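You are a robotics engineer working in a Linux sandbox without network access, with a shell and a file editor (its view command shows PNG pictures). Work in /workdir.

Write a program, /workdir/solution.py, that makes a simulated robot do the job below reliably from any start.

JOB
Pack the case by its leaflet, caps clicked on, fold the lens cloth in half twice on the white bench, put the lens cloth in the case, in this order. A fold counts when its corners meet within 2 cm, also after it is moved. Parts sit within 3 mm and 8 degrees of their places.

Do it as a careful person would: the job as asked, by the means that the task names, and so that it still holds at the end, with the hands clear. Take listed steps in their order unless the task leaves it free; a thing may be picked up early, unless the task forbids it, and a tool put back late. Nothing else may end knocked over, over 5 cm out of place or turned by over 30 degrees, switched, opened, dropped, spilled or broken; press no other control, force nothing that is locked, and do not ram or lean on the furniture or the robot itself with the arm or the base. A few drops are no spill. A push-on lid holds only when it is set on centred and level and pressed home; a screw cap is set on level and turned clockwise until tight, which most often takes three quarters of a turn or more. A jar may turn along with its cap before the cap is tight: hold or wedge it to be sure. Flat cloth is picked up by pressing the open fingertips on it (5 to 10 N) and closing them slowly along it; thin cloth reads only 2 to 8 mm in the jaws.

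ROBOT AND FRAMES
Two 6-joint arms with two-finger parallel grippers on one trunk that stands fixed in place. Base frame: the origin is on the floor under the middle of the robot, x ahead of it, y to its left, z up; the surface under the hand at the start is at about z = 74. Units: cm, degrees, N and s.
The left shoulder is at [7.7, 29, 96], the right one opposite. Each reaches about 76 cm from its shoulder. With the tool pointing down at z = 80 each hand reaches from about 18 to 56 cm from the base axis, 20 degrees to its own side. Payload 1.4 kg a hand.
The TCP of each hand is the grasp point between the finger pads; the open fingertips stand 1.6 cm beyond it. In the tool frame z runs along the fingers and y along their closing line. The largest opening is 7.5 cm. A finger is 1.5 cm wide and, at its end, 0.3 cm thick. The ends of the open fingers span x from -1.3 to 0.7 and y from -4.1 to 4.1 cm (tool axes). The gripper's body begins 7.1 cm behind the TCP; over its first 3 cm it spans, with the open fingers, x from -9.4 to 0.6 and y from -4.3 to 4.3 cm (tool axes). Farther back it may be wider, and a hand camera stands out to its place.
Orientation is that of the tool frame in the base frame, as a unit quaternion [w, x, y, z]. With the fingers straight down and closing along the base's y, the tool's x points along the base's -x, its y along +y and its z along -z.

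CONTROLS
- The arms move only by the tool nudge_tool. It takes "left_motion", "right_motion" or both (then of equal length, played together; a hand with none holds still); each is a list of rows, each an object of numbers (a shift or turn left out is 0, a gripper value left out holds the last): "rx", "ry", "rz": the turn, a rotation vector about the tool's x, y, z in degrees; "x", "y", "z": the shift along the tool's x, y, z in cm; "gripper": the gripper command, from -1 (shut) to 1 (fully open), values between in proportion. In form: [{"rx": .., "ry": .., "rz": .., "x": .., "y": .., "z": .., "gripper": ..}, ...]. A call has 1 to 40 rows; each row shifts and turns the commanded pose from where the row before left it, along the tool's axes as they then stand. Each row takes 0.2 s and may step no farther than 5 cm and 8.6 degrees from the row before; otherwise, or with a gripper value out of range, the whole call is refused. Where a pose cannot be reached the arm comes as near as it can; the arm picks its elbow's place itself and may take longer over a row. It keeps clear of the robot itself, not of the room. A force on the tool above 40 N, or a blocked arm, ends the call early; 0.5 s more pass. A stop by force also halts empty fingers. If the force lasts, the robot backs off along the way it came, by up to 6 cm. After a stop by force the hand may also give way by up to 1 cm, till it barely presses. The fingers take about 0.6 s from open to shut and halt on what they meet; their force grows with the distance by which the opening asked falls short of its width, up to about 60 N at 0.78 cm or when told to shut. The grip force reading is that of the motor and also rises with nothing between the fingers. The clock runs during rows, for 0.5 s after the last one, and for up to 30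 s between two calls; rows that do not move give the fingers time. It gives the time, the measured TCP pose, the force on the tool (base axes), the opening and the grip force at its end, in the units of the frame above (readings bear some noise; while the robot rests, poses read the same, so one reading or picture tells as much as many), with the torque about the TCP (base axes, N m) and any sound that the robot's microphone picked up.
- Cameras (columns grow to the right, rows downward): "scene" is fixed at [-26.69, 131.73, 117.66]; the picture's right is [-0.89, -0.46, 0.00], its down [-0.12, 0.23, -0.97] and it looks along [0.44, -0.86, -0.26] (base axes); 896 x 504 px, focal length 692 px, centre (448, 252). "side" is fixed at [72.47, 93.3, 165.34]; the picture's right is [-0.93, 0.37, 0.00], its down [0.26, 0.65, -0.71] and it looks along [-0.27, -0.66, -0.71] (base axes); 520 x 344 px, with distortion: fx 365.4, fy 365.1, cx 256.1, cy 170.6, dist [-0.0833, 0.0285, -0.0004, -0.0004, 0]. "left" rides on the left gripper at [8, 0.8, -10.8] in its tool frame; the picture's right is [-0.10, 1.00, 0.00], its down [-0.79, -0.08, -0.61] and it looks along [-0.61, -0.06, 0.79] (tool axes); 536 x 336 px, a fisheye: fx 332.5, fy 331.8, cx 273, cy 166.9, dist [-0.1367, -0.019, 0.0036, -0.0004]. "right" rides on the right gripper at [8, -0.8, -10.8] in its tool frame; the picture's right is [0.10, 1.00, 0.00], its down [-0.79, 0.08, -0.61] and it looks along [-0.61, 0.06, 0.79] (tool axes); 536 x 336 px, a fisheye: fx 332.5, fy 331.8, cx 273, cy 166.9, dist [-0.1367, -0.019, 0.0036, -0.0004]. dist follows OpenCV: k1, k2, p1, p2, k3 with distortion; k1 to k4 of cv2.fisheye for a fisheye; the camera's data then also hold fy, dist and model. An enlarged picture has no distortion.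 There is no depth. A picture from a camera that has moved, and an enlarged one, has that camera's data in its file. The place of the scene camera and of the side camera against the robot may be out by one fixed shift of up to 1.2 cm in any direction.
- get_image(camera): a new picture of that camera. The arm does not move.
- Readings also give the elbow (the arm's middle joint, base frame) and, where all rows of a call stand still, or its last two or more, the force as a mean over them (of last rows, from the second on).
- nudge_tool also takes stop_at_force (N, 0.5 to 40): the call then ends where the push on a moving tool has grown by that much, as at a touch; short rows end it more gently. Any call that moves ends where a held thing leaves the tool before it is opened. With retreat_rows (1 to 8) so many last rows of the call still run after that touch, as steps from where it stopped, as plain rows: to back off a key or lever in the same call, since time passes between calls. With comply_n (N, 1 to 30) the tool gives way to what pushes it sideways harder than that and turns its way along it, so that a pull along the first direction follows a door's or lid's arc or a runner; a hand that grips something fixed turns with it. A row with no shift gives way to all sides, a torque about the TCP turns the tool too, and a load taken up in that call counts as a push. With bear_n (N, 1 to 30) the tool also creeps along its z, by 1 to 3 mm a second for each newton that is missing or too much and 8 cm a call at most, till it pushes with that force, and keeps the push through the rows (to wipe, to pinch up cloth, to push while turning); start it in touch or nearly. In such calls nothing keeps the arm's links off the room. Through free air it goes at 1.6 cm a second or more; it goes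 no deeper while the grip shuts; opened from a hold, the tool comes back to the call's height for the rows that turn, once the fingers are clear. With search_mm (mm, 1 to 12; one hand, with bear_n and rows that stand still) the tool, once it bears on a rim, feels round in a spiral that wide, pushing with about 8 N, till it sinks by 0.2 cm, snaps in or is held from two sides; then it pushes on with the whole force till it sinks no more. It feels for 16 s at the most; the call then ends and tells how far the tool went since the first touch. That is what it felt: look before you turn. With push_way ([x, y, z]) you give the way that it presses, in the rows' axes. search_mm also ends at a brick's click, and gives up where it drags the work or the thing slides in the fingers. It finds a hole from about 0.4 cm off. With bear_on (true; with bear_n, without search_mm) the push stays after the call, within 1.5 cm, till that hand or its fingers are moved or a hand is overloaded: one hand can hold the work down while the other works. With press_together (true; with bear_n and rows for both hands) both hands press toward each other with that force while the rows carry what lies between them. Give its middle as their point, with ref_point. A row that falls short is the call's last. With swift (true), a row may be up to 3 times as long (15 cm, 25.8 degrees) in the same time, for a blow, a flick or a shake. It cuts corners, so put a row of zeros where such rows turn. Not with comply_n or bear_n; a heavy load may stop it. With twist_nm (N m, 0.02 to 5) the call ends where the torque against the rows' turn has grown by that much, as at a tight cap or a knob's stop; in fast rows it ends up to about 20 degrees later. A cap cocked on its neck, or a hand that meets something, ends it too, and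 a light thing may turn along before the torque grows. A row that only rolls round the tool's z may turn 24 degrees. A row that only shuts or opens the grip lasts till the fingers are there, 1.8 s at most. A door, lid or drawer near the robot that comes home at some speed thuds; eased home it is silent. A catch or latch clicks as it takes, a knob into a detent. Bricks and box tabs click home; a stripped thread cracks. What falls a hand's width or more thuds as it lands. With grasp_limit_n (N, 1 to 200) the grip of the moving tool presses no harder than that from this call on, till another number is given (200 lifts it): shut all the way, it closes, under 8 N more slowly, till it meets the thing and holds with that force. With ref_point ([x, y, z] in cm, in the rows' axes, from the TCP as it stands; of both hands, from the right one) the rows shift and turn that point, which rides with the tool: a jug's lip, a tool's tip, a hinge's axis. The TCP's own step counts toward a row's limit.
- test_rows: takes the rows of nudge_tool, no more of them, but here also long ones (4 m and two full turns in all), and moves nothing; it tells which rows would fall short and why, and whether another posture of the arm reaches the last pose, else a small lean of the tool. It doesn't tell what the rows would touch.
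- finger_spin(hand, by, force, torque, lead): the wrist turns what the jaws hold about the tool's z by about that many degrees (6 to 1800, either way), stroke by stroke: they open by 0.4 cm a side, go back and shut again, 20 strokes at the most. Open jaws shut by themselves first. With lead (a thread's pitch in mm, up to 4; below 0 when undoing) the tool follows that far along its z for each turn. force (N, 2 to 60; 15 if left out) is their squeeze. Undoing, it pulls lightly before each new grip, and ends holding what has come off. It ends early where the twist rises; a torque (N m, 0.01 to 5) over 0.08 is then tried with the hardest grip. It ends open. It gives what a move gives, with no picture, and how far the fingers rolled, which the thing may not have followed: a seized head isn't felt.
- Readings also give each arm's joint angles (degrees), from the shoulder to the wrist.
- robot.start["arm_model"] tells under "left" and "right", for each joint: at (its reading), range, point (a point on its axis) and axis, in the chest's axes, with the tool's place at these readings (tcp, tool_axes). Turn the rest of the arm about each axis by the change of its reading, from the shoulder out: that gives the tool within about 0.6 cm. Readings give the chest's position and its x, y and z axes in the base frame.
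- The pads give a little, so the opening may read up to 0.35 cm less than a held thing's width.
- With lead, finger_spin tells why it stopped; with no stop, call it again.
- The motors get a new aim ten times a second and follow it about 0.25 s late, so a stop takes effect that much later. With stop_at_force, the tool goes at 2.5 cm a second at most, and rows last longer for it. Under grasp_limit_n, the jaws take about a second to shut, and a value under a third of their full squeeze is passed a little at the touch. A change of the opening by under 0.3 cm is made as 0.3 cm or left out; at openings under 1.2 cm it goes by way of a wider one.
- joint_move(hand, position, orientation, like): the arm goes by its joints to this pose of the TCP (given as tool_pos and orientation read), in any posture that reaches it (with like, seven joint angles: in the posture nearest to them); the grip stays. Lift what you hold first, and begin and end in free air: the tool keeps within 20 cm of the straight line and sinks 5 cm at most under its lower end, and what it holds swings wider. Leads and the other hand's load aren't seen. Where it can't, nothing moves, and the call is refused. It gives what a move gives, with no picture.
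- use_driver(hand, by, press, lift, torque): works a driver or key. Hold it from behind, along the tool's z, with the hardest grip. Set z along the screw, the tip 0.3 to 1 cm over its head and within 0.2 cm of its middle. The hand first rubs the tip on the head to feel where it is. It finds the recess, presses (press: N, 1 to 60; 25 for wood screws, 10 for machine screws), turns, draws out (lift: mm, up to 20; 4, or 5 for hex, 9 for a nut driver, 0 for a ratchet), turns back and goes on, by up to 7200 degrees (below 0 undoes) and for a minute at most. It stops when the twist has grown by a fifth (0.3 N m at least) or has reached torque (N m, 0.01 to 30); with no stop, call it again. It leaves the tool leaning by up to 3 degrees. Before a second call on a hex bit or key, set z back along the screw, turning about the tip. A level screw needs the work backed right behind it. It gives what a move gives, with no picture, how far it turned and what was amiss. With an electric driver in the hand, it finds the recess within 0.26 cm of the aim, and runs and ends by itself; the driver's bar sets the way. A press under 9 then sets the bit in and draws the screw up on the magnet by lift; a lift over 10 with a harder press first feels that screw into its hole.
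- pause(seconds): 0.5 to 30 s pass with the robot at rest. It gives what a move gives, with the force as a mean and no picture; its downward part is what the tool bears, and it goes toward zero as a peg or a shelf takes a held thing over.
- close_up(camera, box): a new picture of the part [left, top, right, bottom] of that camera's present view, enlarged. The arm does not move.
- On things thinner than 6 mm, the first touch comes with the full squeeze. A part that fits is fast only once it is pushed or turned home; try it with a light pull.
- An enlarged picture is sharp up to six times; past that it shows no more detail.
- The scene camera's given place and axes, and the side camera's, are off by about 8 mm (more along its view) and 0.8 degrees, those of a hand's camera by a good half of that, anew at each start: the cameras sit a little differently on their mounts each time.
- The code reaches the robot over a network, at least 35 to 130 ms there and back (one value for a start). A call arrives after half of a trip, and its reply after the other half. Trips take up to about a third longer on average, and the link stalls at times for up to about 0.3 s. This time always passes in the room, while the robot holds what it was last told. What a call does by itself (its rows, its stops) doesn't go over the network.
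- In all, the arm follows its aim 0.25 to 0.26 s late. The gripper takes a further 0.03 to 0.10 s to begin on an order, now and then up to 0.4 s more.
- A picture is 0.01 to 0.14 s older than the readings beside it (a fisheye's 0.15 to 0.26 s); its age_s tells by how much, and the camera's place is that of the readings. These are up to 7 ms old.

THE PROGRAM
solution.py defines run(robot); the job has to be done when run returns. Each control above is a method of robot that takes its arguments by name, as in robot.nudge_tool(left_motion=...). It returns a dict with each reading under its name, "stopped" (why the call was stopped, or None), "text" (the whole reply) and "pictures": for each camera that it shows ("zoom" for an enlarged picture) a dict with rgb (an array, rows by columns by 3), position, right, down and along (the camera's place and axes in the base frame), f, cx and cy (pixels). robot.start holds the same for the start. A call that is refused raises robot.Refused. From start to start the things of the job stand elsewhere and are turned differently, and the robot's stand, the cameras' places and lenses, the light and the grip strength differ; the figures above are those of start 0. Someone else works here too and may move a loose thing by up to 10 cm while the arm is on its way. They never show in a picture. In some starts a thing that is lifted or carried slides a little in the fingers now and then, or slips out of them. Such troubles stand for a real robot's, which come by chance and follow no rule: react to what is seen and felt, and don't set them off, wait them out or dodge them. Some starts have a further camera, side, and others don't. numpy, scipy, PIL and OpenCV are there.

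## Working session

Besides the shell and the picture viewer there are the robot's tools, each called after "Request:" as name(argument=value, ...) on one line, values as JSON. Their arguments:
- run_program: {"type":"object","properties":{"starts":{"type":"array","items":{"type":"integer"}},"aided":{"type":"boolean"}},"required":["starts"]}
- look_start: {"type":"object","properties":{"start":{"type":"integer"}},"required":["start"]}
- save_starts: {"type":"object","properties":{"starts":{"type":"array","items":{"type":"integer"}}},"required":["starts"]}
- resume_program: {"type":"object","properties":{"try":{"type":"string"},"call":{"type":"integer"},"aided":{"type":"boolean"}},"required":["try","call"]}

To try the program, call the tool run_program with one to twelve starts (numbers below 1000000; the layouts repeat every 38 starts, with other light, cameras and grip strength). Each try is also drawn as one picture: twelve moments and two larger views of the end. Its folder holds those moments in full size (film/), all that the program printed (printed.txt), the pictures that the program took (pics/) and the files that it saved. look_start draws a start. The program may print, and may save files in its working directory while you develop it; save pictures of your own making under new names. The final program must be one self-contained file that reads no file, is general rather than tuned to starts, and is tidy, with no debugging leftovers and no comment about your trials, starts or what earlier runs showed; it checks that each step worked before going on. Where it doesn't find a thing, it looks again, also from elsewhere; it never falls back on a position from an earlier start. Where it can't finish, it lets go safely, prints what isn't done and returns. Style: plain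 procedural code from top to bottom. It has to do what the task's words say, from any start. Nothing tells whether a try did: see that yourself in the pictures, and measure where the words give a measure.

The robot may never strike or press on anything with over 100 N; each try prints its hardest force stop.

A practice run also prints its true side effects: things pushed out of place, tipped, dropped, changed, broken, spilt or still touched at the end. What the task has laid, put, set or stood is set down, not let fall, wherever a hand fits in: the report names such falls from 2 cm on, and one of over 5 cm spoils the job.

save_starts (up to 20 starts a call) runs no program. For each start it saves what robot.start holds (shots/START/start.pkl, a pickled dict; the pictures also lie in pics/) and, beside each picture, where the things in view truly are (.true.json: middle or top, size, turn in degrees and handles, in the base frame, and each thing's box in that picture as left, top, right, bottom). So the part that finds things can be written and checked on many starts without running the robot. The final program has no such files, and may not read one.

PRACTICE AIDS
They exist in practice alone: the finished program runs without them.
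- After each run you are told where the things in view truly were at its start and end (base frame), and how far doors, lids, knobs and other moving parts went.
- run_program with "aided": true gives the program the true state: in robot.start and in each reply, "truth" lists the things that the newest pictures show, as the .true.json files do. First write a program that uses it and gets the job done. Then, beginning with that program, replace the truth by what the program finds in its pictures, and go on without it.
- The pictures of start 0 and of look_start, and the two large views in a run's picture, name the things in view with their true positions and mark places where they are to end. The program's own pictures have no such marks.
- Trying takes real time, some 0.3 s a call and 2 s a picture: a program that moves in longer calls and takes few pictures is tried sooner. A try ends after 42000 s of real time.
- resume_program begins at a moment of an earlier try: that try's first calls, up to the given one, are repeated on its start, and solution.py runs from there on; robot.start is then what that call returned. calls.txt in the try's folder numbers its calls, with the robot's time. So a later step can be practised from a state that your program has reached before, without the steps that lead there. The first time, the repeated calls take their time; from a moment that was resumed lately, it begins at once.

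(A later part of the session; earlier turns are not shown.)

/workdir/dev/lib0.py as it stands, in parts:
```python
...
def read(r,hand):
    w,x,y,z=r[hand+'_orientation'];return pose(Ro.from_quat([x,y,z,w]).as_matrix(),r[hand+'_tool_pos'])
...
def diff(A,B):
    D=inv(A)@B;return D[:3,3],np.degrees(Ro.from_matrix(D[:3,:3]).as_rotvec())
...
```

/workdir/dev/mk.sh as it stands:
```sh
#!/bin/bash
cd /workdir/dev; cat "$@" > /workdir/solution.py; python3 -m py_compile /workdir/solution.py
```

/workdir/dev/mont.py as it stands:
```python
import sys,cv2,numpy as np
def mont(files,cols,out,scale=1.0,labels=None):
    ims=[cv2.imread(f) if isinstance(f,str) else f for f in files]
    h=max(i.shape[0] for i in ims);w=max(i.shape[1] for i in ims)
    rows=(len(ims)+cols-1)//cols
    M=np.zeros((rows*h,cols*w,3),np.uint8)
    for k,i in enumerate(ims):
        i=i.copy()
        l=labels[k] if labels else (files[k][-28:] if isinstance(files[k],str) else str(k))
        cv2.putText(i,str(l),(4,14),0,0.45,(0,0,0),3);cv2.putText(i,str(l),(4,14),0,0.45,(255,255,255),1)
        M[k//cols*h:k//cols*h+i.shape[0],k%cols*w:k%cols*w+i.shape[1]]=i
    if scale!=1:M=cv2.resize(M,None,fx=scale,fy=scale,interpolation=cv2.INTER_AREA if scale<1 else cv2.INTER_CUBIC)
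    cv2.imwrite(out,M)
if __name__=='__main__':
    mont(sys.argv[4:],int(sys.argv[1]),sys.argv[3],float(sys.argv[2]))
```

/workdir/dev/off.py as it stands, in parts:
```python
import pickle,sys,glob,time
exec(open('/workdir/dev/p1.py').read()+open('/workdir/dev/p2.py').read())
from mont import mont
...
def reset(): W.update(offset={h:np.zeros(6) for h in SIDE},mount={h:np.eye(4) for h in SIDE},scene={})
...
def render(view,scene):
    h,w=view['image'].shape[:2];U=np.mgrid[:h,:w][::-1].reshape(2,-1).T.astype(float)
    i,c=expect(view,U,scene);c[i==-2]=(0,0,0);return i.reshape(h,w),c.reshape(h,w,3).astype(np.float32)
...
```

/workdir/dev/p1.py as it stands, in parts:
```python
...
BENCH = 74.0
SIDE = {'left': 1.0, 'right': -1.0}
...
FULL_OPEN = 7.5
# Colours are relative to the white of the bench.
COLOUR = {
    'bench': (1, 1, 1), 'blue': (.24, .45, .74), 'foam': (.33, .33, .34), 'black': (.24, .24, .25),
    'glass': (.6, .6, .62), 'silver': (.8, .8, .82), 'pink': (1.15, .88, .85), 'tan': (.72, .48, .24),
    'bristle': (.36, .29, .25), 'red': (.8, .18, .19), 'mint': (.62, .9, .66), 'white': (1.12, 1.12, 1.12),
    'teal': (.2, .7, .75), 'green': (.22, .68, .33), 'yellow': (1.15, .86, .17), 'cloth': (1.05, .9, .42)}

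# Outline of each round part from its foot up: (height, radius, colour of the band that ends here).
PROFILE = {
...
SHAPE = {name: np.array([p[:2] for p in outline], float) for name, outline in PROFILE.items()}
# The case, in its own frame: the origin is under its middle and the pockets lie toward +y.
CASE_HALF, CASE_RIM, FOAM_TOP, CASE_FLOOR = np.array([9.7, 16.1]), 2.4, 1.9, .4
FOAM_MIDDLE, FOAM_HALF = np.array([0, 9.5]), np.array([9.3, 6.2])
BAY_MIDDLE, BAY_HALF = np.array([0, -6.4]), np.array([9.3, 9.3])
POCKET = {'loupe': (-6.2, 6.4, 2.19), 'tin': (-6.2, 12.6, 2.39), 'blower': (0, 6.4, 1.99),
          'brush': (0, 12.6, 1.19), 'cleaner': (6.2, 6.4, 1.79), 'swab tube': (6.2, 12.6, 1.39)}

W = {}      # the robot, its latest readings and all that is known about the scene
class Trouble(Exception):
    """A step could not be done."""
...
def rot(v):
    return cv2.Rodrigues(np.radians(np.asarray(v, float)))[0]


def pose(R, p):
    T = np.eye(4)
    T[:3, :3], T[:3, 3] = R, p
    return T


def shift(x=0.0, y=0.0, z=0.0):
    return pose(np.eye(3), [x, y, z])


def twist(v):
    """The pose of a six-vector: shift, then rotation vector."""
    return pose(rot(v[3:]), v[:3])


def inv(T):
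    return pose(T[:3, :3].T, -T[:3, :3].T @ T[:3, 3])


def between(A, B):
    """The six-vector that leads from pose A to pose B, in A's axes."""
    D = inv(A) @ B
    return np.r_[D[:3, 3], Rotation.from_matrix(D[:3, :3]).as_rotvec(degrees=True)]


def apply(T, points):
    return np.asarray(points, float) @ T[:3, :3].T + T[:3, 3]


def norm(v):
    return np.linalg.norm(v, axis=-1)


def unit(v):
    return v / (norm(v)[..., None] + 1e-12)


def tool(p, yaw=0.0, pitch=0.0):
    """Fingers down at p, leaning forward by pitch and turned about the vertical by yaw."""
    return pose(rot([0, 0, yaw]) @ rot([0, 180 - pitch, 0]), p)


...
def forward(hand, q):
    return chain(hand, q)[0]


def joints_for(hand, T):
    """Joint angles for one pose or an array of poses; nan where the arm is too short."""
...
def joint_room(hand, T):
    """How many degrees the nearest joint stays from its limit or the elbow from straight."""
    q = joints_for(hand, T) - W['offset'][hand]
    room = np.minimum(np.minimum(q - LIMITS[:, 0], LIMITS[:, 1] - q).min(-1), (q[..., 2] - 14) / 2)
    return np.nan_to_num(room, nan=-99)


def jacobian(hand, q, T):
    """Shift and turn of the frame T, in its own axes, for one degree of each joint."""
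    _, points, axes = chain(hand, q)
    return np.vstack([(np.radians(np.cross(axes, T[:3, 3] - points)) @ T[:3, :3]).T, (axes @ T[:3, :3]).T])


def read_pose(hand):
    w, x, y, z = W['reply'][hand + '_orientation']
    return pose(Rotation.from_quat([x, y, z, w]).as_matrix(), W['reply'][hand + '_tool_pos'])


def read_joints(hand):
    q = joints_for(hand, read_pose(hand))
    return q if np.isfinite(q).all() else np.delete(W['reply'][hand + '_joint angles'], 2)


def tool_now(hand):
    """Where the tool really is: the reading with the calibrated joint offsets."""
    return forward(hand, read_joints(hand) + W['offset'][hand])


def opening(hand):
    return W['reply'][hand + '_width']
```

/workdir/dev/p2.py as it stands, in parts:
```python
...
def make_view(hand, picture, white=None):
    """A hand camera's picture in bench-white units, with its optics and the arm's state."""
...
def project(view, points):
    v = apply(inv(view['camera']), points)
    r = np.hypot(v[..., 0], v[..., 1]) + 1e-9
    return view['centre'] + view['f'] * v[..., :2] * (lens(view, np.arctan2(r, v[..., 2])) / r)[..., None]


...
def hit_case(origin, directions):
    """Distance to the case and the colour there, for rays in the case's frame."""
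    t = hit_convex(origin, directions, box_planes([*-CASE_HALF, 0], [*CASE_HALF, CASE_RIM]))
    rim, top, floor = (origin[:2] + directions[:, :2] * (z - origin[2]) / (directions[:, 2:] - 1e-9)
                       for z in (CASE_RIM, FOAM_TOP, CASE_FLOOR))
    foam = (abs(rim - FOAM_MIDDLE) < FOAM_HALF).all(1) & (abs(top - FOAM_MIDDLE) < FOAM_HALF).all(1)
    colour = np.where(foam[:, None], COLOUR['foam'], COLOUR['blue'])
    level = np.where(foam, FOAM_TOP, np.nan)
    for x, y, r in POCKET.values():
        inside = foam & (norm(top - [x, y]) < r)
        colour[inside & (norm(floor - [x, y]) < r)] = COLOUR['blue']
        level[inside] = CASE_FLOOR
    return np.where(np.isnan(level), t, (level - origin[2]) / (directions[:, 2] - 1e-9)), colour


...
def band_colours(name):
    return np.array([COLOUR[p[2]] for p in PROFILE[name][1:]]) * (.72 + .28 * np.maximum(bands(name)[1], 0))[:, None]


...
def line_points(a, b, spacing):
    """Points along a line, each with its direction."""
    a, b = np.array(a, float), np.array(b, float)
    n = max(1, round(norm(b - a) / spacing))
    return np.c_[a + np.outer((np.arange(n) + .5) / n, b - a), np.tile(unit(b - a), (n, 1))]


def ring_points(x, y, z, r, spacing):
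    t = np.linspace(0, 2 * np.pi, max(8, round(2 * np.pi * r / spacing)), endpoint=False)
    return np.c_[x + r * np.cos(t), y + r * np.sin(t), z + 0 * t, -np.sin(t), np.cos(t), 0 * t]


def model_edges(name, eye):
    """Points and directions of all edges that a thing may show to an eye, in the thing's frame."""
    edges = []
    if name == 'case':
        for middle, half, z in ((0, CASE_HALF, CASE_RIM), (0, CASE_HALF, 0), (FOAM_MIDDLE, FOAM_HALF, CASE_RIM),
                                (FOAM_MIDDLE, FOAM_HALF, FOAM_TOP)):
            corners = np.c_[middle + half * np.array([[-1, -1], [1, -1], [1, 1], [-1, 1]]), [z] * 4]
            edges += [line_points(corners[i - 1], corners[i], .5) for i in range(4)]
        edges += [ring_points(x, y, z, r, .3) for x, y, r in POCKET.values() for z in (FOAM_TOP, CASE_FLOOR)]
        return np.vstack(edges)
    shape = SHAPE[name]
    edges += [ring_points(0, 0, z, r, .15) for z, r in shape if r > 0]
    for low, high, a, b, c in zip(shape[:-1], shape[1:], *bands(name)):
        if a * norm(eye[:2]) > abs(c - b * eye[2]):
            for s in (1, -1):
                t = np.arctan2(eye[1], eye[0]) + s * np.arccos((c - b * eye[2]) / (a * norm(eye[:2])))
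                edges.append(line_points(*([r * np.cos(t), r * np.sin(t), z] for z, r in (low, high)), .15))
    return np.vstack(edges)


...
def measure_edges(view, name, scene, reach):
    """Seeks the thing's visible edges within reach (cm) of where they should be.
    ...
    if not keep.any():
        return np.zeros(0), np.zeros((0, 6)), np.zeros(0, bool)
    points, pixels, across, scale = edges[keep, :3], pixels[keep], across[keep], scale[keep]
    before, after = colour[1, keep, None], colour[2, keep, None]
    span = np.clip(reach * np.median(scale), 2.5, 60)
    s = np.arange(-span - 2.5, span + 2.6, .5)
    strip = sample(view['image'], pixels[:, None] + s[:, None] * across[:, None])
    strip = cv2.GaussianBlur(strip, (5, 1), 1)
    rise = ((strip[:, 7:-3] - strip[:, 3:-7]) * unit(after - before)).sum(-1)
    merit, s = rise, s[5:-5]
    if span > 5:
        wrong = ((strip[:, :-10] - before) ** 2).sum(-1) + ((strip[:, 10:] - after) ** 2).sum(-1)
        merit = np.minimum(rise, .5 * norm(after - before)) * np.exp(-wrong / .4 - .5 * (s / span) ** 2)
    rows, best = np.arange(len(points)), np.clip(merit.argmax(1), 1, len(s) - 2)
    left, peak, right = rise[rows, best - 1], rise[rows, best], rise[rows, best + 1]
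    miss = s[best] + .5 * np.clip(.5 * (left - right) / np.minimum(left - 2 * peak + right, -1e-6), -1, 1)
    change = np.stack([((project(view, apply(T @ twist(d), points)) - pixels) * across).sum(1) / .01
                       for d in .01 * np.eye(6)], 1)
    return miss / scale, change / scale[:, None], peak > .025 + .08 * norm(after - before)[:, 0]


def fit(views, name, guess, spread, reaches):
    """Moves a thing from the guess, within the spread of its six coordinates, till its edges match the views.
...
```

View /workdir/v/a.png

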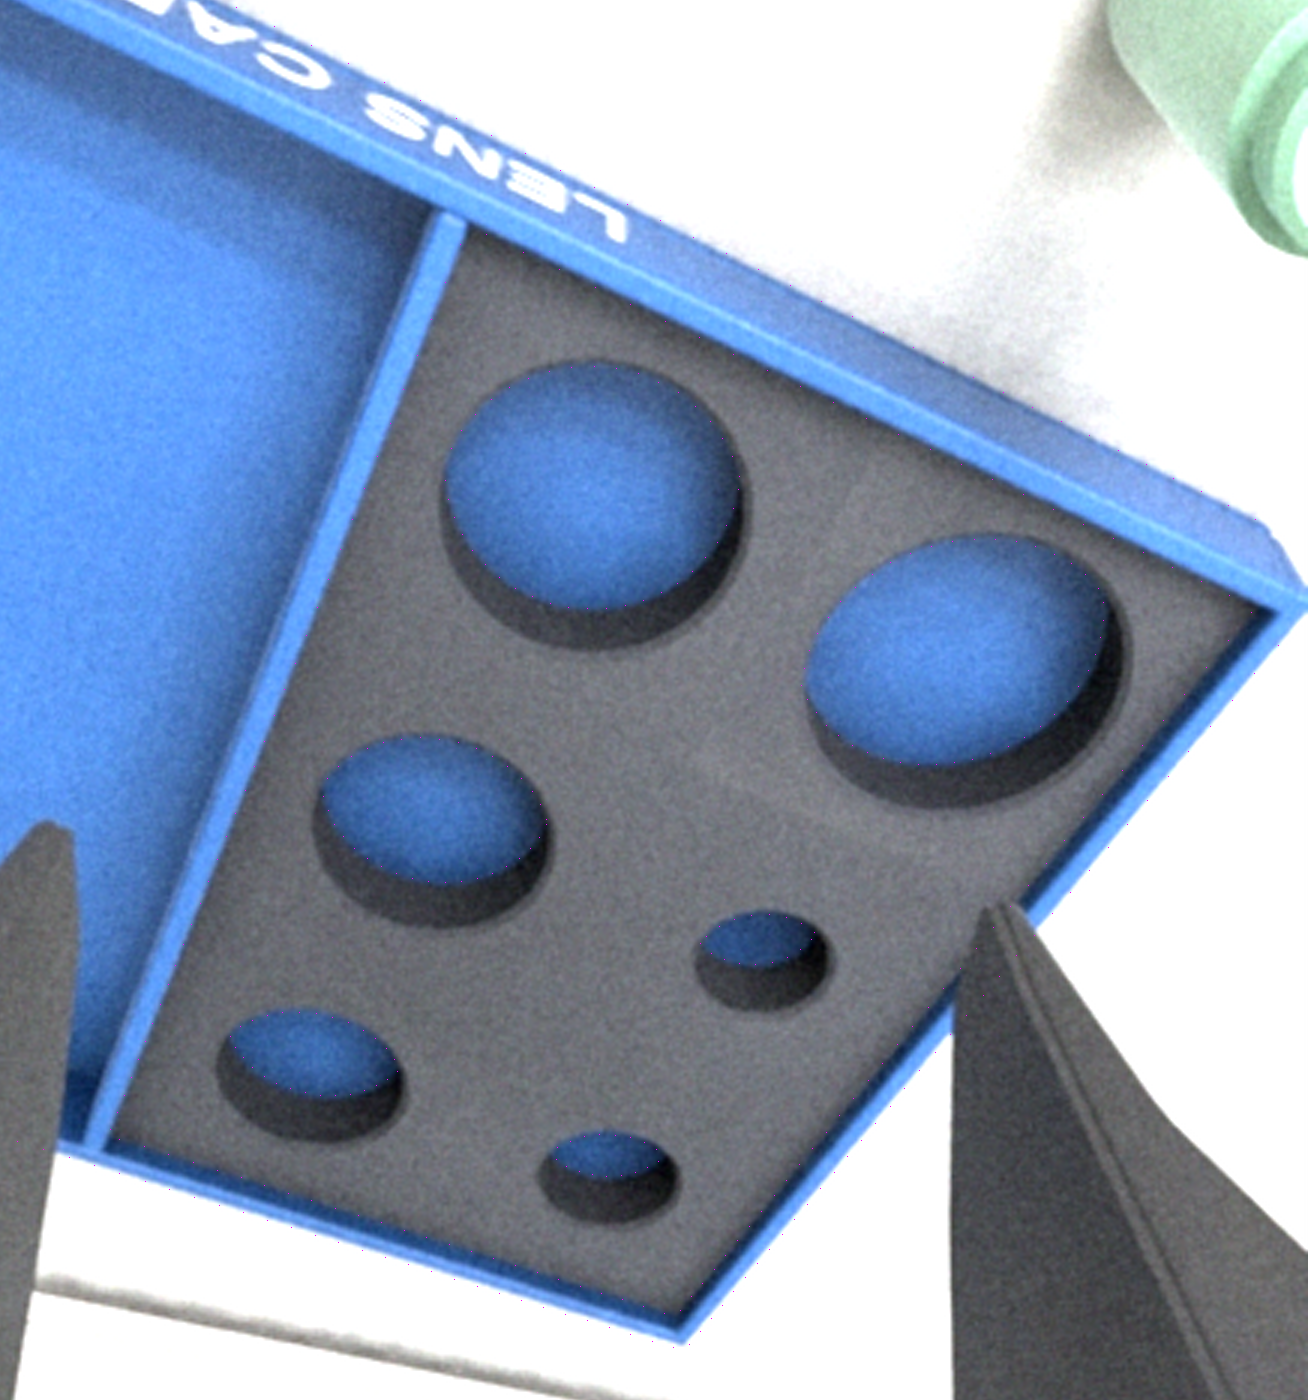

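```bash
cd /workdir/dev; python3 - <<'E'
s=open('p2.py').read()
s=s.replace("""    rise = ((strip[:, 7:-3] - strip[:, 3:-7]) * unit(after - before)).sum(-1)
""","""    contrast = after - before
    rise = ((strip[:, 7:-3] - strip[:, 3:-7]) * unit(contrast - .75 * contrast.mean(-1, keepdims=True))).sum(-1)
""").replace(".5 * norm(after - before)) * np.exp",".4 * norm(contrast)) * np.exp").replace("peak > .025 + .08 * norm(after - before)[:, 0]","peak > .025 + .05 * norm(contrast)[:, 0]")
s=s.replace("""    rim, top, floor = (origin[:2] + directions[:, :2] * (z - origin[2]) / (directions[:, 2:] - 1e-9)
                       for z in (CASE_RIM, FOAM_TOP, CASE_FLOOR))
    foam = (abs(rim - FOAM_MIDDLE) < FOAM_HALF).all(1) & (abs(top - FOAM_MIDDLE) < FOAM_HALF).all(1)
""","""    rim, divider, top, floor = (origin[:2] + directions[:, :2] * (z - origin[2]) / (directions[:, 2:] - 1e-9)
                                for z in (CASE_RIM, DIVIDER, FOAM_TOP, CASE_FLOOR))
    foam = ((abs(rim) < FOAM_MIDDLE + FOAM_HALF).all(1) & (divider[:, 1] > FOAM_MIDDLE[1] - FOAM_HALF[1])
            & (abs(top - FOAM_MIDDLE) < FOAM_HALF).all(1))
""")
s=s.replace("""        for middle, half, z in ((0, CASE_HALF, CASE_RIM), (0, CASE_HALF, 0), (FOAM_MIDDLE, FOAM_HALF, CASE_RIM),
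                                (FOAM_MIDDLE, FOAM_HALF, FOAM_TOP)):
            corners = np.c_[middle + half * np.array([[-1, -1], [1, -1], [1, 1], [-1, 1]]), [z] * 4]
            edges += [line_points(corners[i - 1], corners[i], .5) for i in range(4)]
""","""        square = np.array([[1, -1], [1, 1], [-1, 1], [-1, -1]])
        outer, inner = CASE_HALF * square, FOAM_MIDDLE + FOAM_HALF * square
        for corners, heights in ((outer, [CASE_RIM] * 4), (outer, [0] * 4), (inner, [FOAM_TOP] * 4),
                                 (inner, [DIVIDER] + [CASE_RIM] * 3)):
            edges += [line_points([*corners[i - 1], z], [*corners[i], z], .5) for i, z in enumerate(heights)]
""")
open('p2.py','w').write(s)
s=open('p1.py').read()
s=s.replace("CASE_HALF, CASE_RIM, FOAM_TOP, CASE_FLOOR = np.array([9.7, 16.1]), 2.4, 1.9, .4","CASE_HALF, CASE_RIM, DIVIDER, FOAM_TOP, CASE_FLOOR = np.array([9.7, 16.1]), 2.4, 2.2, 1.9, .4")
open('p1.py','w').write(s)
s=open('off.py').read()
s=s.replace("open('/workdir/dev/p2.py').read())","open('/workdir/dev/p2.py').read().replace('    return miss / scale,','    W[\"dbg\"]=(keep,pixels,across,scale)\\n    return miss / scale,'))")
open('off.py','w').write(s)
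E
cat > t5.py <<'E'
exec(open('off.py').read())
V=pickle.load(open('/tmp/V.pkl','rb'));reset()
names=['hx','hy','rim','div','foam','floor','fmy','fhx','fhy']+[n+k for n in POCKET for k in 'xyr']
th=np.r_[CASE_HALF,CASE_RIM,DIVIDER,FOAM_TOP,CASE_FLOOR,FOAM_MIDDLE[1],FOAM_HALF,np.ravel(list(POCKET.values()))];th0=th.copy()
def setp(t):
    g=globals();g['CASE_HALF']=t[:2].copy();g['CASE_RIM'],g['DIVIDER'],g['FOAM_TOP'],g['CASE_FLOOR']=t[2:6];g['FOAM_MIDDLE']=np.array([0,t[6]]);g['FOAM_HALF']=t[7:9].copy()
    for i,n in enumerate(POCKET): POCKET[n]=tuple(t[9+3*i:12+3*i])
for it in range(3):
    n=len(th)+8;N=np.zeros((n,n));b=np.zeros(n);sh=[]
    setp(th);E0=model_edges('case',0);dE=[]
    for d in np.eye(len(th))*1e-5: setp(th+d);dE.append((model_edges('case',0)-E0)[:,:3]*1e3)
    setp(th)
    for k,(v,sc,f,H) in enumerate(V):
        W['scene']=sc;C,s,m,H=fit([v],'case',sc['case'],[2,2,2,3,3,3],(.15,.1));sh.append(s)
        X=sc['case']@inv(C);v['camera']=X@v['camera'];v['tool']=X@v['tool']
        e,J,seen=measure_edges(v,'case',sc,.1);keep,U,a,scale=W['dbg']
        K=np.zeros((len(e),n))
        for i,d in enumerate(dE): K[:,i]=((project(v,apply(sc['case'],(E0[:,:3]+d)[keep]))-U)*a).sum(1)/.01/scale
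        K[:,len(th)+k//14]=((U-v['centre'])*a).sum(1)/scale*.01
        w=seen/(1+(e/.05)**2)**2/.03**2
        A=J.T@(J*w[:,None]);Kp=K-J@np.linalg.solve(A,J.T@(K*w[:,None]));N+=Kp.T@(Kp*w[:,None]);b+=Kp.T@(w*e)
    P=np.r_[[1e9,1e9],[10]*(len(th)-2),[1]*8]
    x=np.linalg.solve(N+np.diag(P),b);th=th+x[:len(th)];print(np.mean(sh),'f%',x[len(th):])
print({n:round(float(t),3) for n,t in zip(names,th)})
E
python3 t5.py
```

```text
0.7436479166753778 f% [-0.23 -0.18 -0.19 -0.14 -0.17 -0.16 -0.24 -0.13]
0.8162517410116813 f% [-0.25 -0.07 -0.23 -0.11 -0.16 -0.16 -0.24 -0.06]
0.8222529023654787 f% [-0.25 -0.03 -0.22 -0.08 -0.19 -0.17 -0.23 -0.03]
{'hx': 9.7, 'hy': 16.1, 'rim': 2.241, 'div': 2.461, 'foam': 1.755, 'floor': 0.43, 'fmy': 9.478, 'fhx': 9.349, 'fhy': 6.25, 'loupex': -6.218, 'loupey': 6.416, 'louper': 2.154, 'tinx': -6.225, 'tiny': 12.617, 'tinr': 2.357, 'blowerx': -0.011, 'blowery': 6.412, 'blowerr': 1.956, 'brushx': -0.008, 'brushy': 12.618, 'brushr': 1.145, 'cleanerx': 6.192, 'cleanery': 6.412, 'cleanerr': 1.762, 'swab tubex': 6.196, 'swab tubey': 12.618, 'swab tuber': 1.351}
```

```bash
cd /workdir/dev; python3 - <<'E'
s=open('p1.py').read()
s=s.replace("2.4, 2.2, 1.9, .4","2.22, 2.42, 1.76, .42").replace("np.array([0, 9.5]), np.array([9.3, 6.2])","np.array([0, 9.49]), np.array([9.34, 6.24])")
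s=s.replace("""{'loupe': (-6.2, 6.4, 2.19), 'tin': (-6.2, 12.6, 2.39), 'blower': (0, 6.4, 1.99),
          'brush': (0, 12.6, 1.19), 'cleaner': (6.2, 6.4, 1.79), 'swab tube': (6.2, 12.6, 1.39)}""","""{'loupe': (-6.2, 6.4, 2.15), 'tin': (-6.2, 12.6, 2.35), 'blower': (0, 6.4, 1.95),
          'brush': (0, 12.6, 1.15), 'cleaner': (6.2, 6.4, 1.76), 'swab tube': (6.2, 12.6, 1.35)}""")
open('p1.py','w').write(s)
E
cat > t6.py <<'E'
exec(open('off.py').read())
V=pickle.load(open('/tmp/V.pkl','rb'));reset();acc={};sh=[]
for k,(v,sc,f,H) in enumerate(V):
    W['scene']=sc
    for it in range(2):
        C,s,m,H=fit([v],'case',sc['case'],[2,2,2,3,3,3],(.15,.1,.1))
        X=sc['case']@inv(C);v['camera']=X@v['camera'];v['tool']=X@v['tool']
    V[k]=(v,sc,f,H);sh.append(s)
    if k%2: continue
    i,c=render(v,sc)
    key=(i+2)*1000000+(c@[1e5,1e3,1e1]).astype(int)
    for u in np.unique(key):
        m=cv2.erode((key==u).astype(np.uint8),np.ones((4,4),np.uint8))>0
        if m.sum()>6 and u>=2000000: acc.setdefault((list(sc)[i[m][0]],tuple(c[m][0].astype(float).round(2).tolist())),[]).append(np.median(v['image'][m],0))
print(np.mean(sh))
for k in sorted(acc):
    a=np.array(acc[k]);print(k,len(a),np.median(a,0),'lum',np.percentile(a.mean(1),[5,95]),'chroma sd',(a/a.mean(1)[:,None]).std(0))
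pickle.dump(V,open('/tmp/V.pkl','wb'))
for j in range(8): print(np.array([v['white'][1] for v,_,_,_ in V[14*j:14*j+14]]).round(0),V[14*j][0]['white'],np.array([(v['image'][240:250,130:140,1].mean()*v['white'][1]) for v,_,_,_ in V[14*j:14*j+14]]).round(0))
E
python3 t6.py
```

```text
0.8235281030948132
('blower', (0.18, 0.18, 0.19)) 11 [0.17 0.16 0.17] lum [0.14 0.19] chroma sd [0.03 0.03 0.05]
('blower', (0.58, 0.13, 0.14)) 21 [0.46 0.14 0.13] lum [0.21 0.27] chroma sd [0.06 0.03 0.03]
('blower', (0.71, 0.16, 0.17)) 19 [0.77 0.26 0.24] lum [0.37 0.45] chroma sd [0.04 0.02 0.02]
('brush', (0.26, 0.21, 0.18)) 19 [0.21 0.19 0.18] lum [0.16 0.23] chroma sd [0.02 0.01 0.02]
('brush', (0.32, 0.26, 0.22)) 18 [0.26 0.23 0.22] lum [0.2  0.29] chroma sd [0.02 0.01 0.02]
('brush', (0.36, 0.29, 0.25)) 3 [0.47 0.47 0.48] lum [0.46 0.51] chroma sd [0.01 0.   0.01]
('brush', (0.52, 0.35, 0.17)) 22 [0.42 0.32 0.22] lum [0.27 0.41] chroma sd [0.02 0.01 0.02]
('brush', (0.58, 0.58, 0.59)) 20 [0.58 0.58 0.57] lum [0.49 0.7 ] chroma sd [0.02 0.01 0.03]
('case', (0.24, 0.45, 0.74)) 56 [0.23 0.39 0.63] lum [0.29 0.47] chroma sd [0.03 0.01 0.03]
('case', (0.33, 0.33, 0.34)) 56 [0.3  0.3  0.33] lum [0.29 0.34] chroma sd [0.01 0.01 0.01]
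('cleaner', (0.14, 0.5, 0.54)) 30 [0.22 0.43 0.49] lum [0.28 0.44] chroma sd [0.03 0.01 0.03]
('cleaner', (0.19, 0.66, 0.7)) 26 [0.3  0.66 0.74] lum [0.47 0.68] chroma sd [0.03 0.01 0.02]
('cleaner', (0.81, 0.81, 0.81)) 31 [0.7  0.7  0.67] lum [0.55 0.79] chroma sd [0.01 0.01 0.02]
('cleaner', (1.12, 1.12, 1.12)) 27 [1.1 1.1 1.1] lum [0.95 1.21] chroma sd [0.02 0.01 0.02]
('cleaner cap', (0.81, 0.81, 0.81)) 20 [0.56 0.56 0.54] lum [0.51 0.73] chroma sd [0.01 0.01 0.01]
('cleaner cap', (1.12, 1.12, 1.12)) 22 [1.17 1.16 1.16] lum [1.04 1.21] chroma sd [0. 0. 0.]
('loupe', (0.17, 0.17, 0.18)) 22 [0.16 0.16 0.17] lum [0.14 0.21] chroma sd [0.02 0.01 0.03]
('loupe', (0.24, 0.24, 0.25)) 5 [0.27 0.28 0.29] lum [0.26 0.52] chroma sd [0.01 0.01 0.01]
('loupe', (0.6, 0.6, 0.62)) 12 [0.53 0.53 0.56] lum [0.42 0.64] chroma sd [0.01 0.01 0.01]
('swab cap', (0.16, 0.49, 0.24)) 18 [0.16 0.34 0.2 ] lum [0.21 0.27] chroma sd [0.03 0.04 0.01]
('swab cap', (0.22, 0.68, 0.33)) 26 [0.37 0.72 0.48] lum [0.41 0.58] chroma sd [0.07 0.1  0.04]
('swab tube', (0.45, 0.65, 0.48)) 25 [0.43 0.54 0.46] lum [0.38 0.7 ] chroma sd [0.01 0.02 0.02]
('swab tube', (0.62, 0.9, 0.66)) 6 [0.59 0.75 0.66] lum [0.49 0.76] chroma sd [0.02 0.02 0.03]
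('swab tube', (1.12, 1.12, 1.12)) 24 [1.07 1.13 1.11] lum [0.99 1.19] chroma sd [0.   0.01 0.  ]
('tin', (0.58, 0.58, 0.59)) 23 [0.71 0.72 0.72] lum [0.62 0.82] chroma sd [0.01 0.   0.01]
('tin', (1.15, 0.88, 0.85)) 20 [1.11 0.96 0.95] lum [0.93 1.07] chroma sd [0. 0. 0.]
('tin cap', (0.83, 0.62, 0.12)) 27 [0.56 0.44 0.13] lum [0.32 0.51] chroma sd [0.04 0.02 0.06]
('tin cap', (1.15, 0.86, 0.17)) 28 [1.06 0.89 0.18] lum [0.55 0.84] chroma sd [0.07 0.04 0.12]
[140. 124. 130. 125. 150. 137. 135. 130. 145. 146. 129. 143. 133. 135.] [145. 140. 129.] [26. 36. 29. 28. 27. 22. 42. 41. 24. 35. 37. 45. 29. 33.]
[125. 118. 123. 141. 125. 132. 131. 119. 133. 120. 130. 138. 128. 130.] [135. 125. 118.] [29. 25. 33. 32. 28. 35. 26. 23. 22. 27. 31. 37. 30. 30.]
[147. 135. 159. 142. 149. 146. 151. 145. 141. 156. 152. 149. 144. 143.] [151. 147. 140.] [27. 34. 37. 31. 26. 23. 28. 39. 37. 26. 42. 32. 38. 37.]
[164. 153. 159. 171. 161. 163. 161. 164. 176. 169. 162. 163. 179. 162.] [161. 164. 155.] [46. 39. 39. 38. 40. 42. 41. 32. 39. 33. 36. 38. 46. 33.]
[159. 175. 173. 158. 161. 156. 171. 165. 177. 157. 160. 166. 178. 172.] [165. 159. 148.] [36. 46. 36. 29. 30. 38. 47. 42. 46. 39. 41. 42. 40. 40.]
[171. 173. 168. 170. 174. 183. 187. 162. 172. 171. 180. 172. 165. 178.] [181. 171. 161.] [42. 39. 40. 43. 43. 42. 46. 37. 42. 42. 42. 36. 42. 43.]
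[169. 160. 165. 158. 169. 167. 170. 156. 162. 162. 161. 174. 169. 145.] [171. 169. 158.] [41. 40. 44. 39. 37. 33. 34. 39. 37. 41. 41. 44. 45. 33.]
[177. 178. 170. 180. 177. 171. 177. 176. 193. 170. 177. 167. 171. 177.] [173. 177. 167.] [44. 44. 47. 44. 45. 39. 48. 42. 47. 44. 41. 45. 41. 42.]
```

```bash
cd /workdir/dev; python3 - <<'E'
s=open('p1.py').read()
a=s.index("COLOUR = {");b=s.index("# Outline of each")
s=s[:a]+"""COLOUR = {
    'blue': (.23, .39, .63), 'foam': (.3, .3, .33), 'black': (.27, .27, .28), 'glass': (.53, .53, .56),
    'silver': (1.08, 1.08, 1.09), 'pink': (1.11, .96, .95), 'tan': (.7, .53, .36), 'bristle': (.33, .3, .28),
    'red': (.8, .25, .23), 'mint': (.7, .88, .75), 'white': (1.15, 1.15, 1.14), 'teal': (.34, .72, .82),
    'green': (.32, .66, .41), 'yellow': (1.02, .84, .2), 'cloth': (1.05, .92, .48)}

"""+s[b:]
open('p1.py','w').write(s)
s=open('p2.py').read()
s=s.replace("(.72 + .28 * np","(.6 + .4 * np")
open('p2.py','w').write(s)
E
cat > p3.py <<'E'
# ---------------------------------------------------------------- moving the arms

SLACK = np.array([.15, .9, .3, .45, .45, .4])       # degrees by which each joint trails its command
SAG = np.array([0, -.15, 0, 0, 0, 0])               # middle of that dead band
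STIFFNESS = np.array([1.4, 1.4, 1.4, .175, .175, .175])     # N m per degree


def call(tool_name, **arguments):
    W['reply'] = getattr(W['robot'], tool_name)(**arguments)
    return W['reply']


def path_to(A, B, step=3.0, turn=6.0):
    """Poses along the straight way from A to B, without A."""
    v = between(A, B)
    n = max(1, int(np.ceil(max(norm(v[:3]) / step, norm(v[3:]) / turn))))
    return [A @ twist(v * k / n) for k in range(1, n + 1)]


def send(hand, angles, widths=None):
    """Commands one row for each set of joint angles; tells whether they all ran."""
    rows, last = [], W['command'][hand]
    for i, q in enumerate(angles):
        for T in path_to(last, forward(hand, q), 4.9, 8.4):
            row = dict(zip(('x', 'y', 'z', 'rx', 'ry', 'rz'), map(float, between(last, T))))
            if widths is not None:
                row['gripper'] = float(np.clip(2 * widths[i] / FULL_OPEN - 1, -1, 1))
            rows.append((row, T))
            last = T
    for i in range(0, len(rows), 40):
        reply = call('nudge_tool', **{hand + '_motion': [row for row, _ in rows[i:i + 40]]},
                     grasp_limit_n=W['squeeze'][hand])
        W['heard'] += reply['text'].lower()
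        W['command'][hand] = read_pose(hand) if reply['stopped'] else rows[i:i + 40][-1][1]
        if reply['stopped']:
            return False
    return True


def motor_angles(hand, T):
    q = joints_for(hand, T) - W['offset'][hand]
    if not np.isfinite(q).all():
        raise Trouble('a pose is out of reach')
    return q


def anchor(hand, T):
    """Goes to a pose by the joints, after which the commanded pose is known exactly."""
    command = forward(hand, motor_angles(hand, T))
    call('joint_move', hand=hand, position=command[:3, 3].tolist(),
         orientation=np.roll(Rotation.from_matrix(command[:3, :3]).as_quat(), 1).tolist())
    W['command'][hand] = command


def follow(hand, poses, width=None):
    """Runs along the poses, each joint's command leading by its dead band."""
    q = np.vstack([read_joints(hand), motor_angles(hand, np.array(poses))])
    lead = SAG + SLACK * np.tanh(np.diff(q, axis=0) / .05)
    return send(hand, q[1:] + lead, None if width is None else [width] * len(poses))


def glide(hand, T, step=3.0, width=None):
    return follow(hand, path_to(tool_now(hand), T, step, 2.5 * step), width)


def set_fingers(hand, widths):
    """Runs the fingers through the widths while the arm's command stays."""
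    return send(hand, [joints_for(hand, W['command'][hand])] * len(widths), widths)


def miss_of(hand, goal, grip):
    """Shift and turn (base axes) still needed to bring the frame grip, which rides on the tool, to the goal."""
    now = tool_now(hand) @ grip
    v = between(now, goal)
    return np.r_[now[:3, :3] @ v[:3], now[:3, :3] @ v[3:]]


def settle(hand, goal, grip=np.eye(4), within=(.1, .1, .2, 1.5, 1.5, 3), tries=8):
    """Brings the frame grip to the goal although the joints stick and slip, by moving few of them at a time."""
    extra = np.zeros(6)
    for _ in range(tries):
        miss = miss_of(hand, goal, grip) / within
        if max(norm(miss[:2]), *abs(miss[2:])) < 1:
            return True
        q = read_joints(hand)
        point = shift(*(tool_now(hand) @ grip)[:3, 3])
        J = jacobian(hand, q + W['offset'][hand], point) / np.array(within)[:, None]
        options = []
        for subset in range(1, 64):
            moving = np.array([subset >> i & 1 for i in range(6)], bool)
            K = J * moving
            step = np.linalg.solve(K.T @ K + .05 * np.eye(6), K.T @ miss)
            step = np.sign(step) * np.maximum(abs(step), np.minimum(SLACK, .3))
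            options.append((((miss - K @ step) ** 2).sum() + ((K * np.minimum(SLACK, .3) / 2) ** 2).sum(), step))
        step = min(options, key=lambda option: option[0])[1]
        if not send(hand, [q + step + SAG + np.sign(step) * (SLACK + extra)]):
            return False
        stuck = (step != 0) & ((read_joints(hand) - q) * np.sign(step) < .12)
        extra = np.where(stuck, np.minimum(extra + .15, .6), 0)
    return False


# ---------------------------------------------------------------- keeping clear

def hand_points(width):
    """Points on the outside of the fingers, the palm, the wrist and the camera, in the tool frame."""
    points = []
    for z in (1.6, 1, .3, -.5, -1.5, -2.8, -4.2, -5.6, -7.1):
        front, thick = -.9 + .98 * (z - 1.6), .35 + .22 * (1.6 - z)
        points += [(x, s * (width / 2 + y), z) for x in np.linspace(front, .7, 2 + int((.7 - front) / 1.3))
                   for y in (0, thick) for s in (1, -1)]
    points += [(x, y, z) for x in np.linspace(-9.4, .7, 6) for y in np.linspace(-4.5, 4.5, 7) for z in (-7.1, -10.1)]
    points += [(-4.4 + r * np.cos(t), r * np.sin(t), z) for r, z in ((3.2, -13), (4.5, -16), (4.5, -20), (4.5, -24))
               for t in np.arange(12) * np.pi / 6]
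    points += [(x, y, z) for x in (2.5, 4.5, 6.5, 8.3, 10.2) for y in (-2.3, -.8, .8, 2.3) for z in (-10.2, -13)]
    return np.array(points)


def part_points(name):
    return np.vstack([ring_points(0, 0, z, r, 1)[:, :3] for z, r in SHAPE[name] if r > 0])


def floor_under(points, margin, skip=()):
    """The height of the highest thing within the margin of each point, seen from above."""
    x, y = points[..., 0], points[..., 1]
    height = np.where((x < 14 + margin) & (abs(y) < 45), 91.0, BENCH)
    for name, T in W['scene'].items():
        if name in skip:
            continue
        local = apply(inv(T), points)
        if name == 'case':
            height = np.maximum(height, BENCH + DIVIDER * (abs(local[..., :2]) < CASE_HALF + margin).all(-1))
            leaflet = np.clip(2.5 * (local[..., 0] + margin - 12), 0, 28) * (abs(local[..., 1] - 3) < 28)
            height = np.maximum(height, BENCH + leaflet)
        elif abs(T[2, 2]) > .9:
            z, r = SHAPE[name][::-1].T
            r = np.maximum.accumulate(r) + 1e-6 * np.arange(len(r))
            top = np.interp(norm(local[..., :2]) - margin, r, np.maximum.accumulate(z[::-1])[::-1], right=-99)
            height = np.maximum(height, T[2, 3] + top)
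        else:
            for point in apply(T, [[0, 0, z] for z in np.linspace(0, SHAPE[name][:, 0].max(), 5)]):
                r = SHAPE[name][:, 1].max()
                height = np.where(norm(points[..., :2] - point[:2]) < r + margin, np.maximum(height, point[2] + r), height)
    return height


def placed_points(poses, points):
    return np.einsum('nij,kj->nki', poses[:, :3, :3], points) + poses[:, None, :3, 3]


def heading(T):
    """Yaw and pitch of a tool pose."""
    yaw = np.degrees(np.arctan2(-T[0, 1], T[1, 1]))
    along = rot([0, 0, -yaw]) @ T[:3, 2]
    return np.array([yaw, np.degrees(np.arctan2(along[0], -along[2]))])


def route(hand, A, B, width, load=None):
    """Poses from A to B that pass over everything between, or None. load is a held part's name and grip."""
    points = hand_points(width)
    if load:
        points = np.vstack([points, apply(load[1], part_points(load[0]))])
    a, b = np.r_[A[:3, 3], heading(A)], np.r_[B[:3, 3], heading(B)]
    t = np.linspace(0, 1, 2 + int(max(norm(b[:2] - a[:2]) / 1.2, norm(b[3:] - a[3:]) / 4)))[:, None]
    across = np.r_[unit(b[:2] - a[:2])[::-1] * [1, -1], 0, 0, 0]
    for margin in (1.5, .9, .4):
        for bow in (0, 4, -4, 9, -9):
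            stations = a + t * (b - a) + bow * np.sin(np.pi * t) * across
            poses = np.array([tool(s[:3], *s[3:]) for s in stations])
            cloud = placed_points(poses, points)
            lift = np.maximum(floor_under(cloud, margin, load[:1] if load else ()) + margin - cloud[..., 2], 0).max(1)
            apart = abs(np.arange(len(t))[:, None] - np.arange(len(t)))
            poses[:, 2, 3] += (lift - np.maximum(apart - 1, 0)).max(1)
            if joint_room(hand, poses).min() > 1:
                return path_to(A, poses[0], 2) + list(poses[2:-1:2]) + [poses[-1]] + path_to(poses[-1], B, 1.5)
    return None


def travel(hand, T, width=None, load=None):
    poses = route(hand, tool_now(hand), T, max(opening(hand), width or 0), load)
    if poses is None:
        raise Trouble('there is no free way for the %s hand' % hand)
    if not follow(hand, poses, width):
        raise Trouble('the %s hand met something on its way' % hand)


def park(hand):
    travel(hand, tool([24, 46 * SIDE[hand], 100], 35 * SIDE[hand], 0))


E
cat > x1.py <<'E'
import pickle,os,time
np.set_printoptions(precision=2,suppress=True,linewidth=180)
def begin(robot):
    W.update(robot=robot,reply=robot.start,scene={},offset={h:np.zeros(6) for h in SIDE},mount={h:np.eye(4) for h in SIDE},command={},squeeze={h:200 for h in SIDE},heard='')
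def look(hand):
    return make_view(hand,call('get_image',camera=hand)['pictures'][hand])
def run(robot):
    begin(robot);D=[];L=[]
    c=np.array([t['centre'] for t in robot.start['truth'] if t['name']=='blue case'][0]);cx,cy=c[:2]
    W['scene']['case']=shift(cx,cy,74)
    for h in SIDE: anchor(h,tool([28,20*SIDE[h],101],0,0))
    for h,o in (('right','left'),('left','right')):
        park(o);s=SIDE[h]
        if h=='right': P=[(32,-22,106,0,-12),(cx-18,cy-20,100,10,-30),(cx-16,cy+2,100,10,-30),(cx-16,cy+22,98,20,-20),(cx-18,cy-8,88,20,15),(cx-10,cy+9,88,60,20),(cx-10,cy+9,88,-25,20),(cx-14,cy+6,88,20,35)]
        else: P=[(32,15,106,-30,-12),(cx-17,cy+24,100,-20,-30),(cx-17,cy+40,102,-10,-15),(cx-20,cy+22,88,-30,15),(cx-12,cy+15,88,-75,20),(cx-12,cy+15,88,0,20),(cx-14,cy+15,88,-30,35)]
        for p in P:
            T=tool(p[:3],*p[3:])
            while joint_room(h,T)<3:
                p=list(p);p[4]+=3;T=tool(p[:3],*p[3:])
                if p[4]>40: break
            if p[4]>40: print('skip',p);continue
            travel(h,T);m0=miss_of(h,T,np.eye(4));t0=W['reply']['time_s']
            ok=settle(h,T);L.append((m0,ok,miss_of(h,T,np.eye(4)),W['reply']['time_s']-t0))
            D.append(look(h))
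        park(h)
    tr=robot.start['truth']+call('get_image',camera='scene')['truth']
    for v in D: v['image']=(v['image']*v['white']).round().astype(np.uint8)
    pickle.dump((D,L,tr,robot.start),open('d.pkl','wb'))
E
./mk.sh p1.py p2.py p3.py x1.py
cat > t7.py <<'E'
exec(open('off.py').read());exec(open('p3.py').read())
reset();ims=[]
for s in (35,4):
    D=pickle.load(open(f'../runs/009_start{s}/d.pkl','rb'));t,pic=D['robot']
    ims.append(pic['rgb'][...,::-1].copy())
mont(ims,1,'../v/a.png',1.5)
E
python3 t7.py
```

```text
(no output)
```

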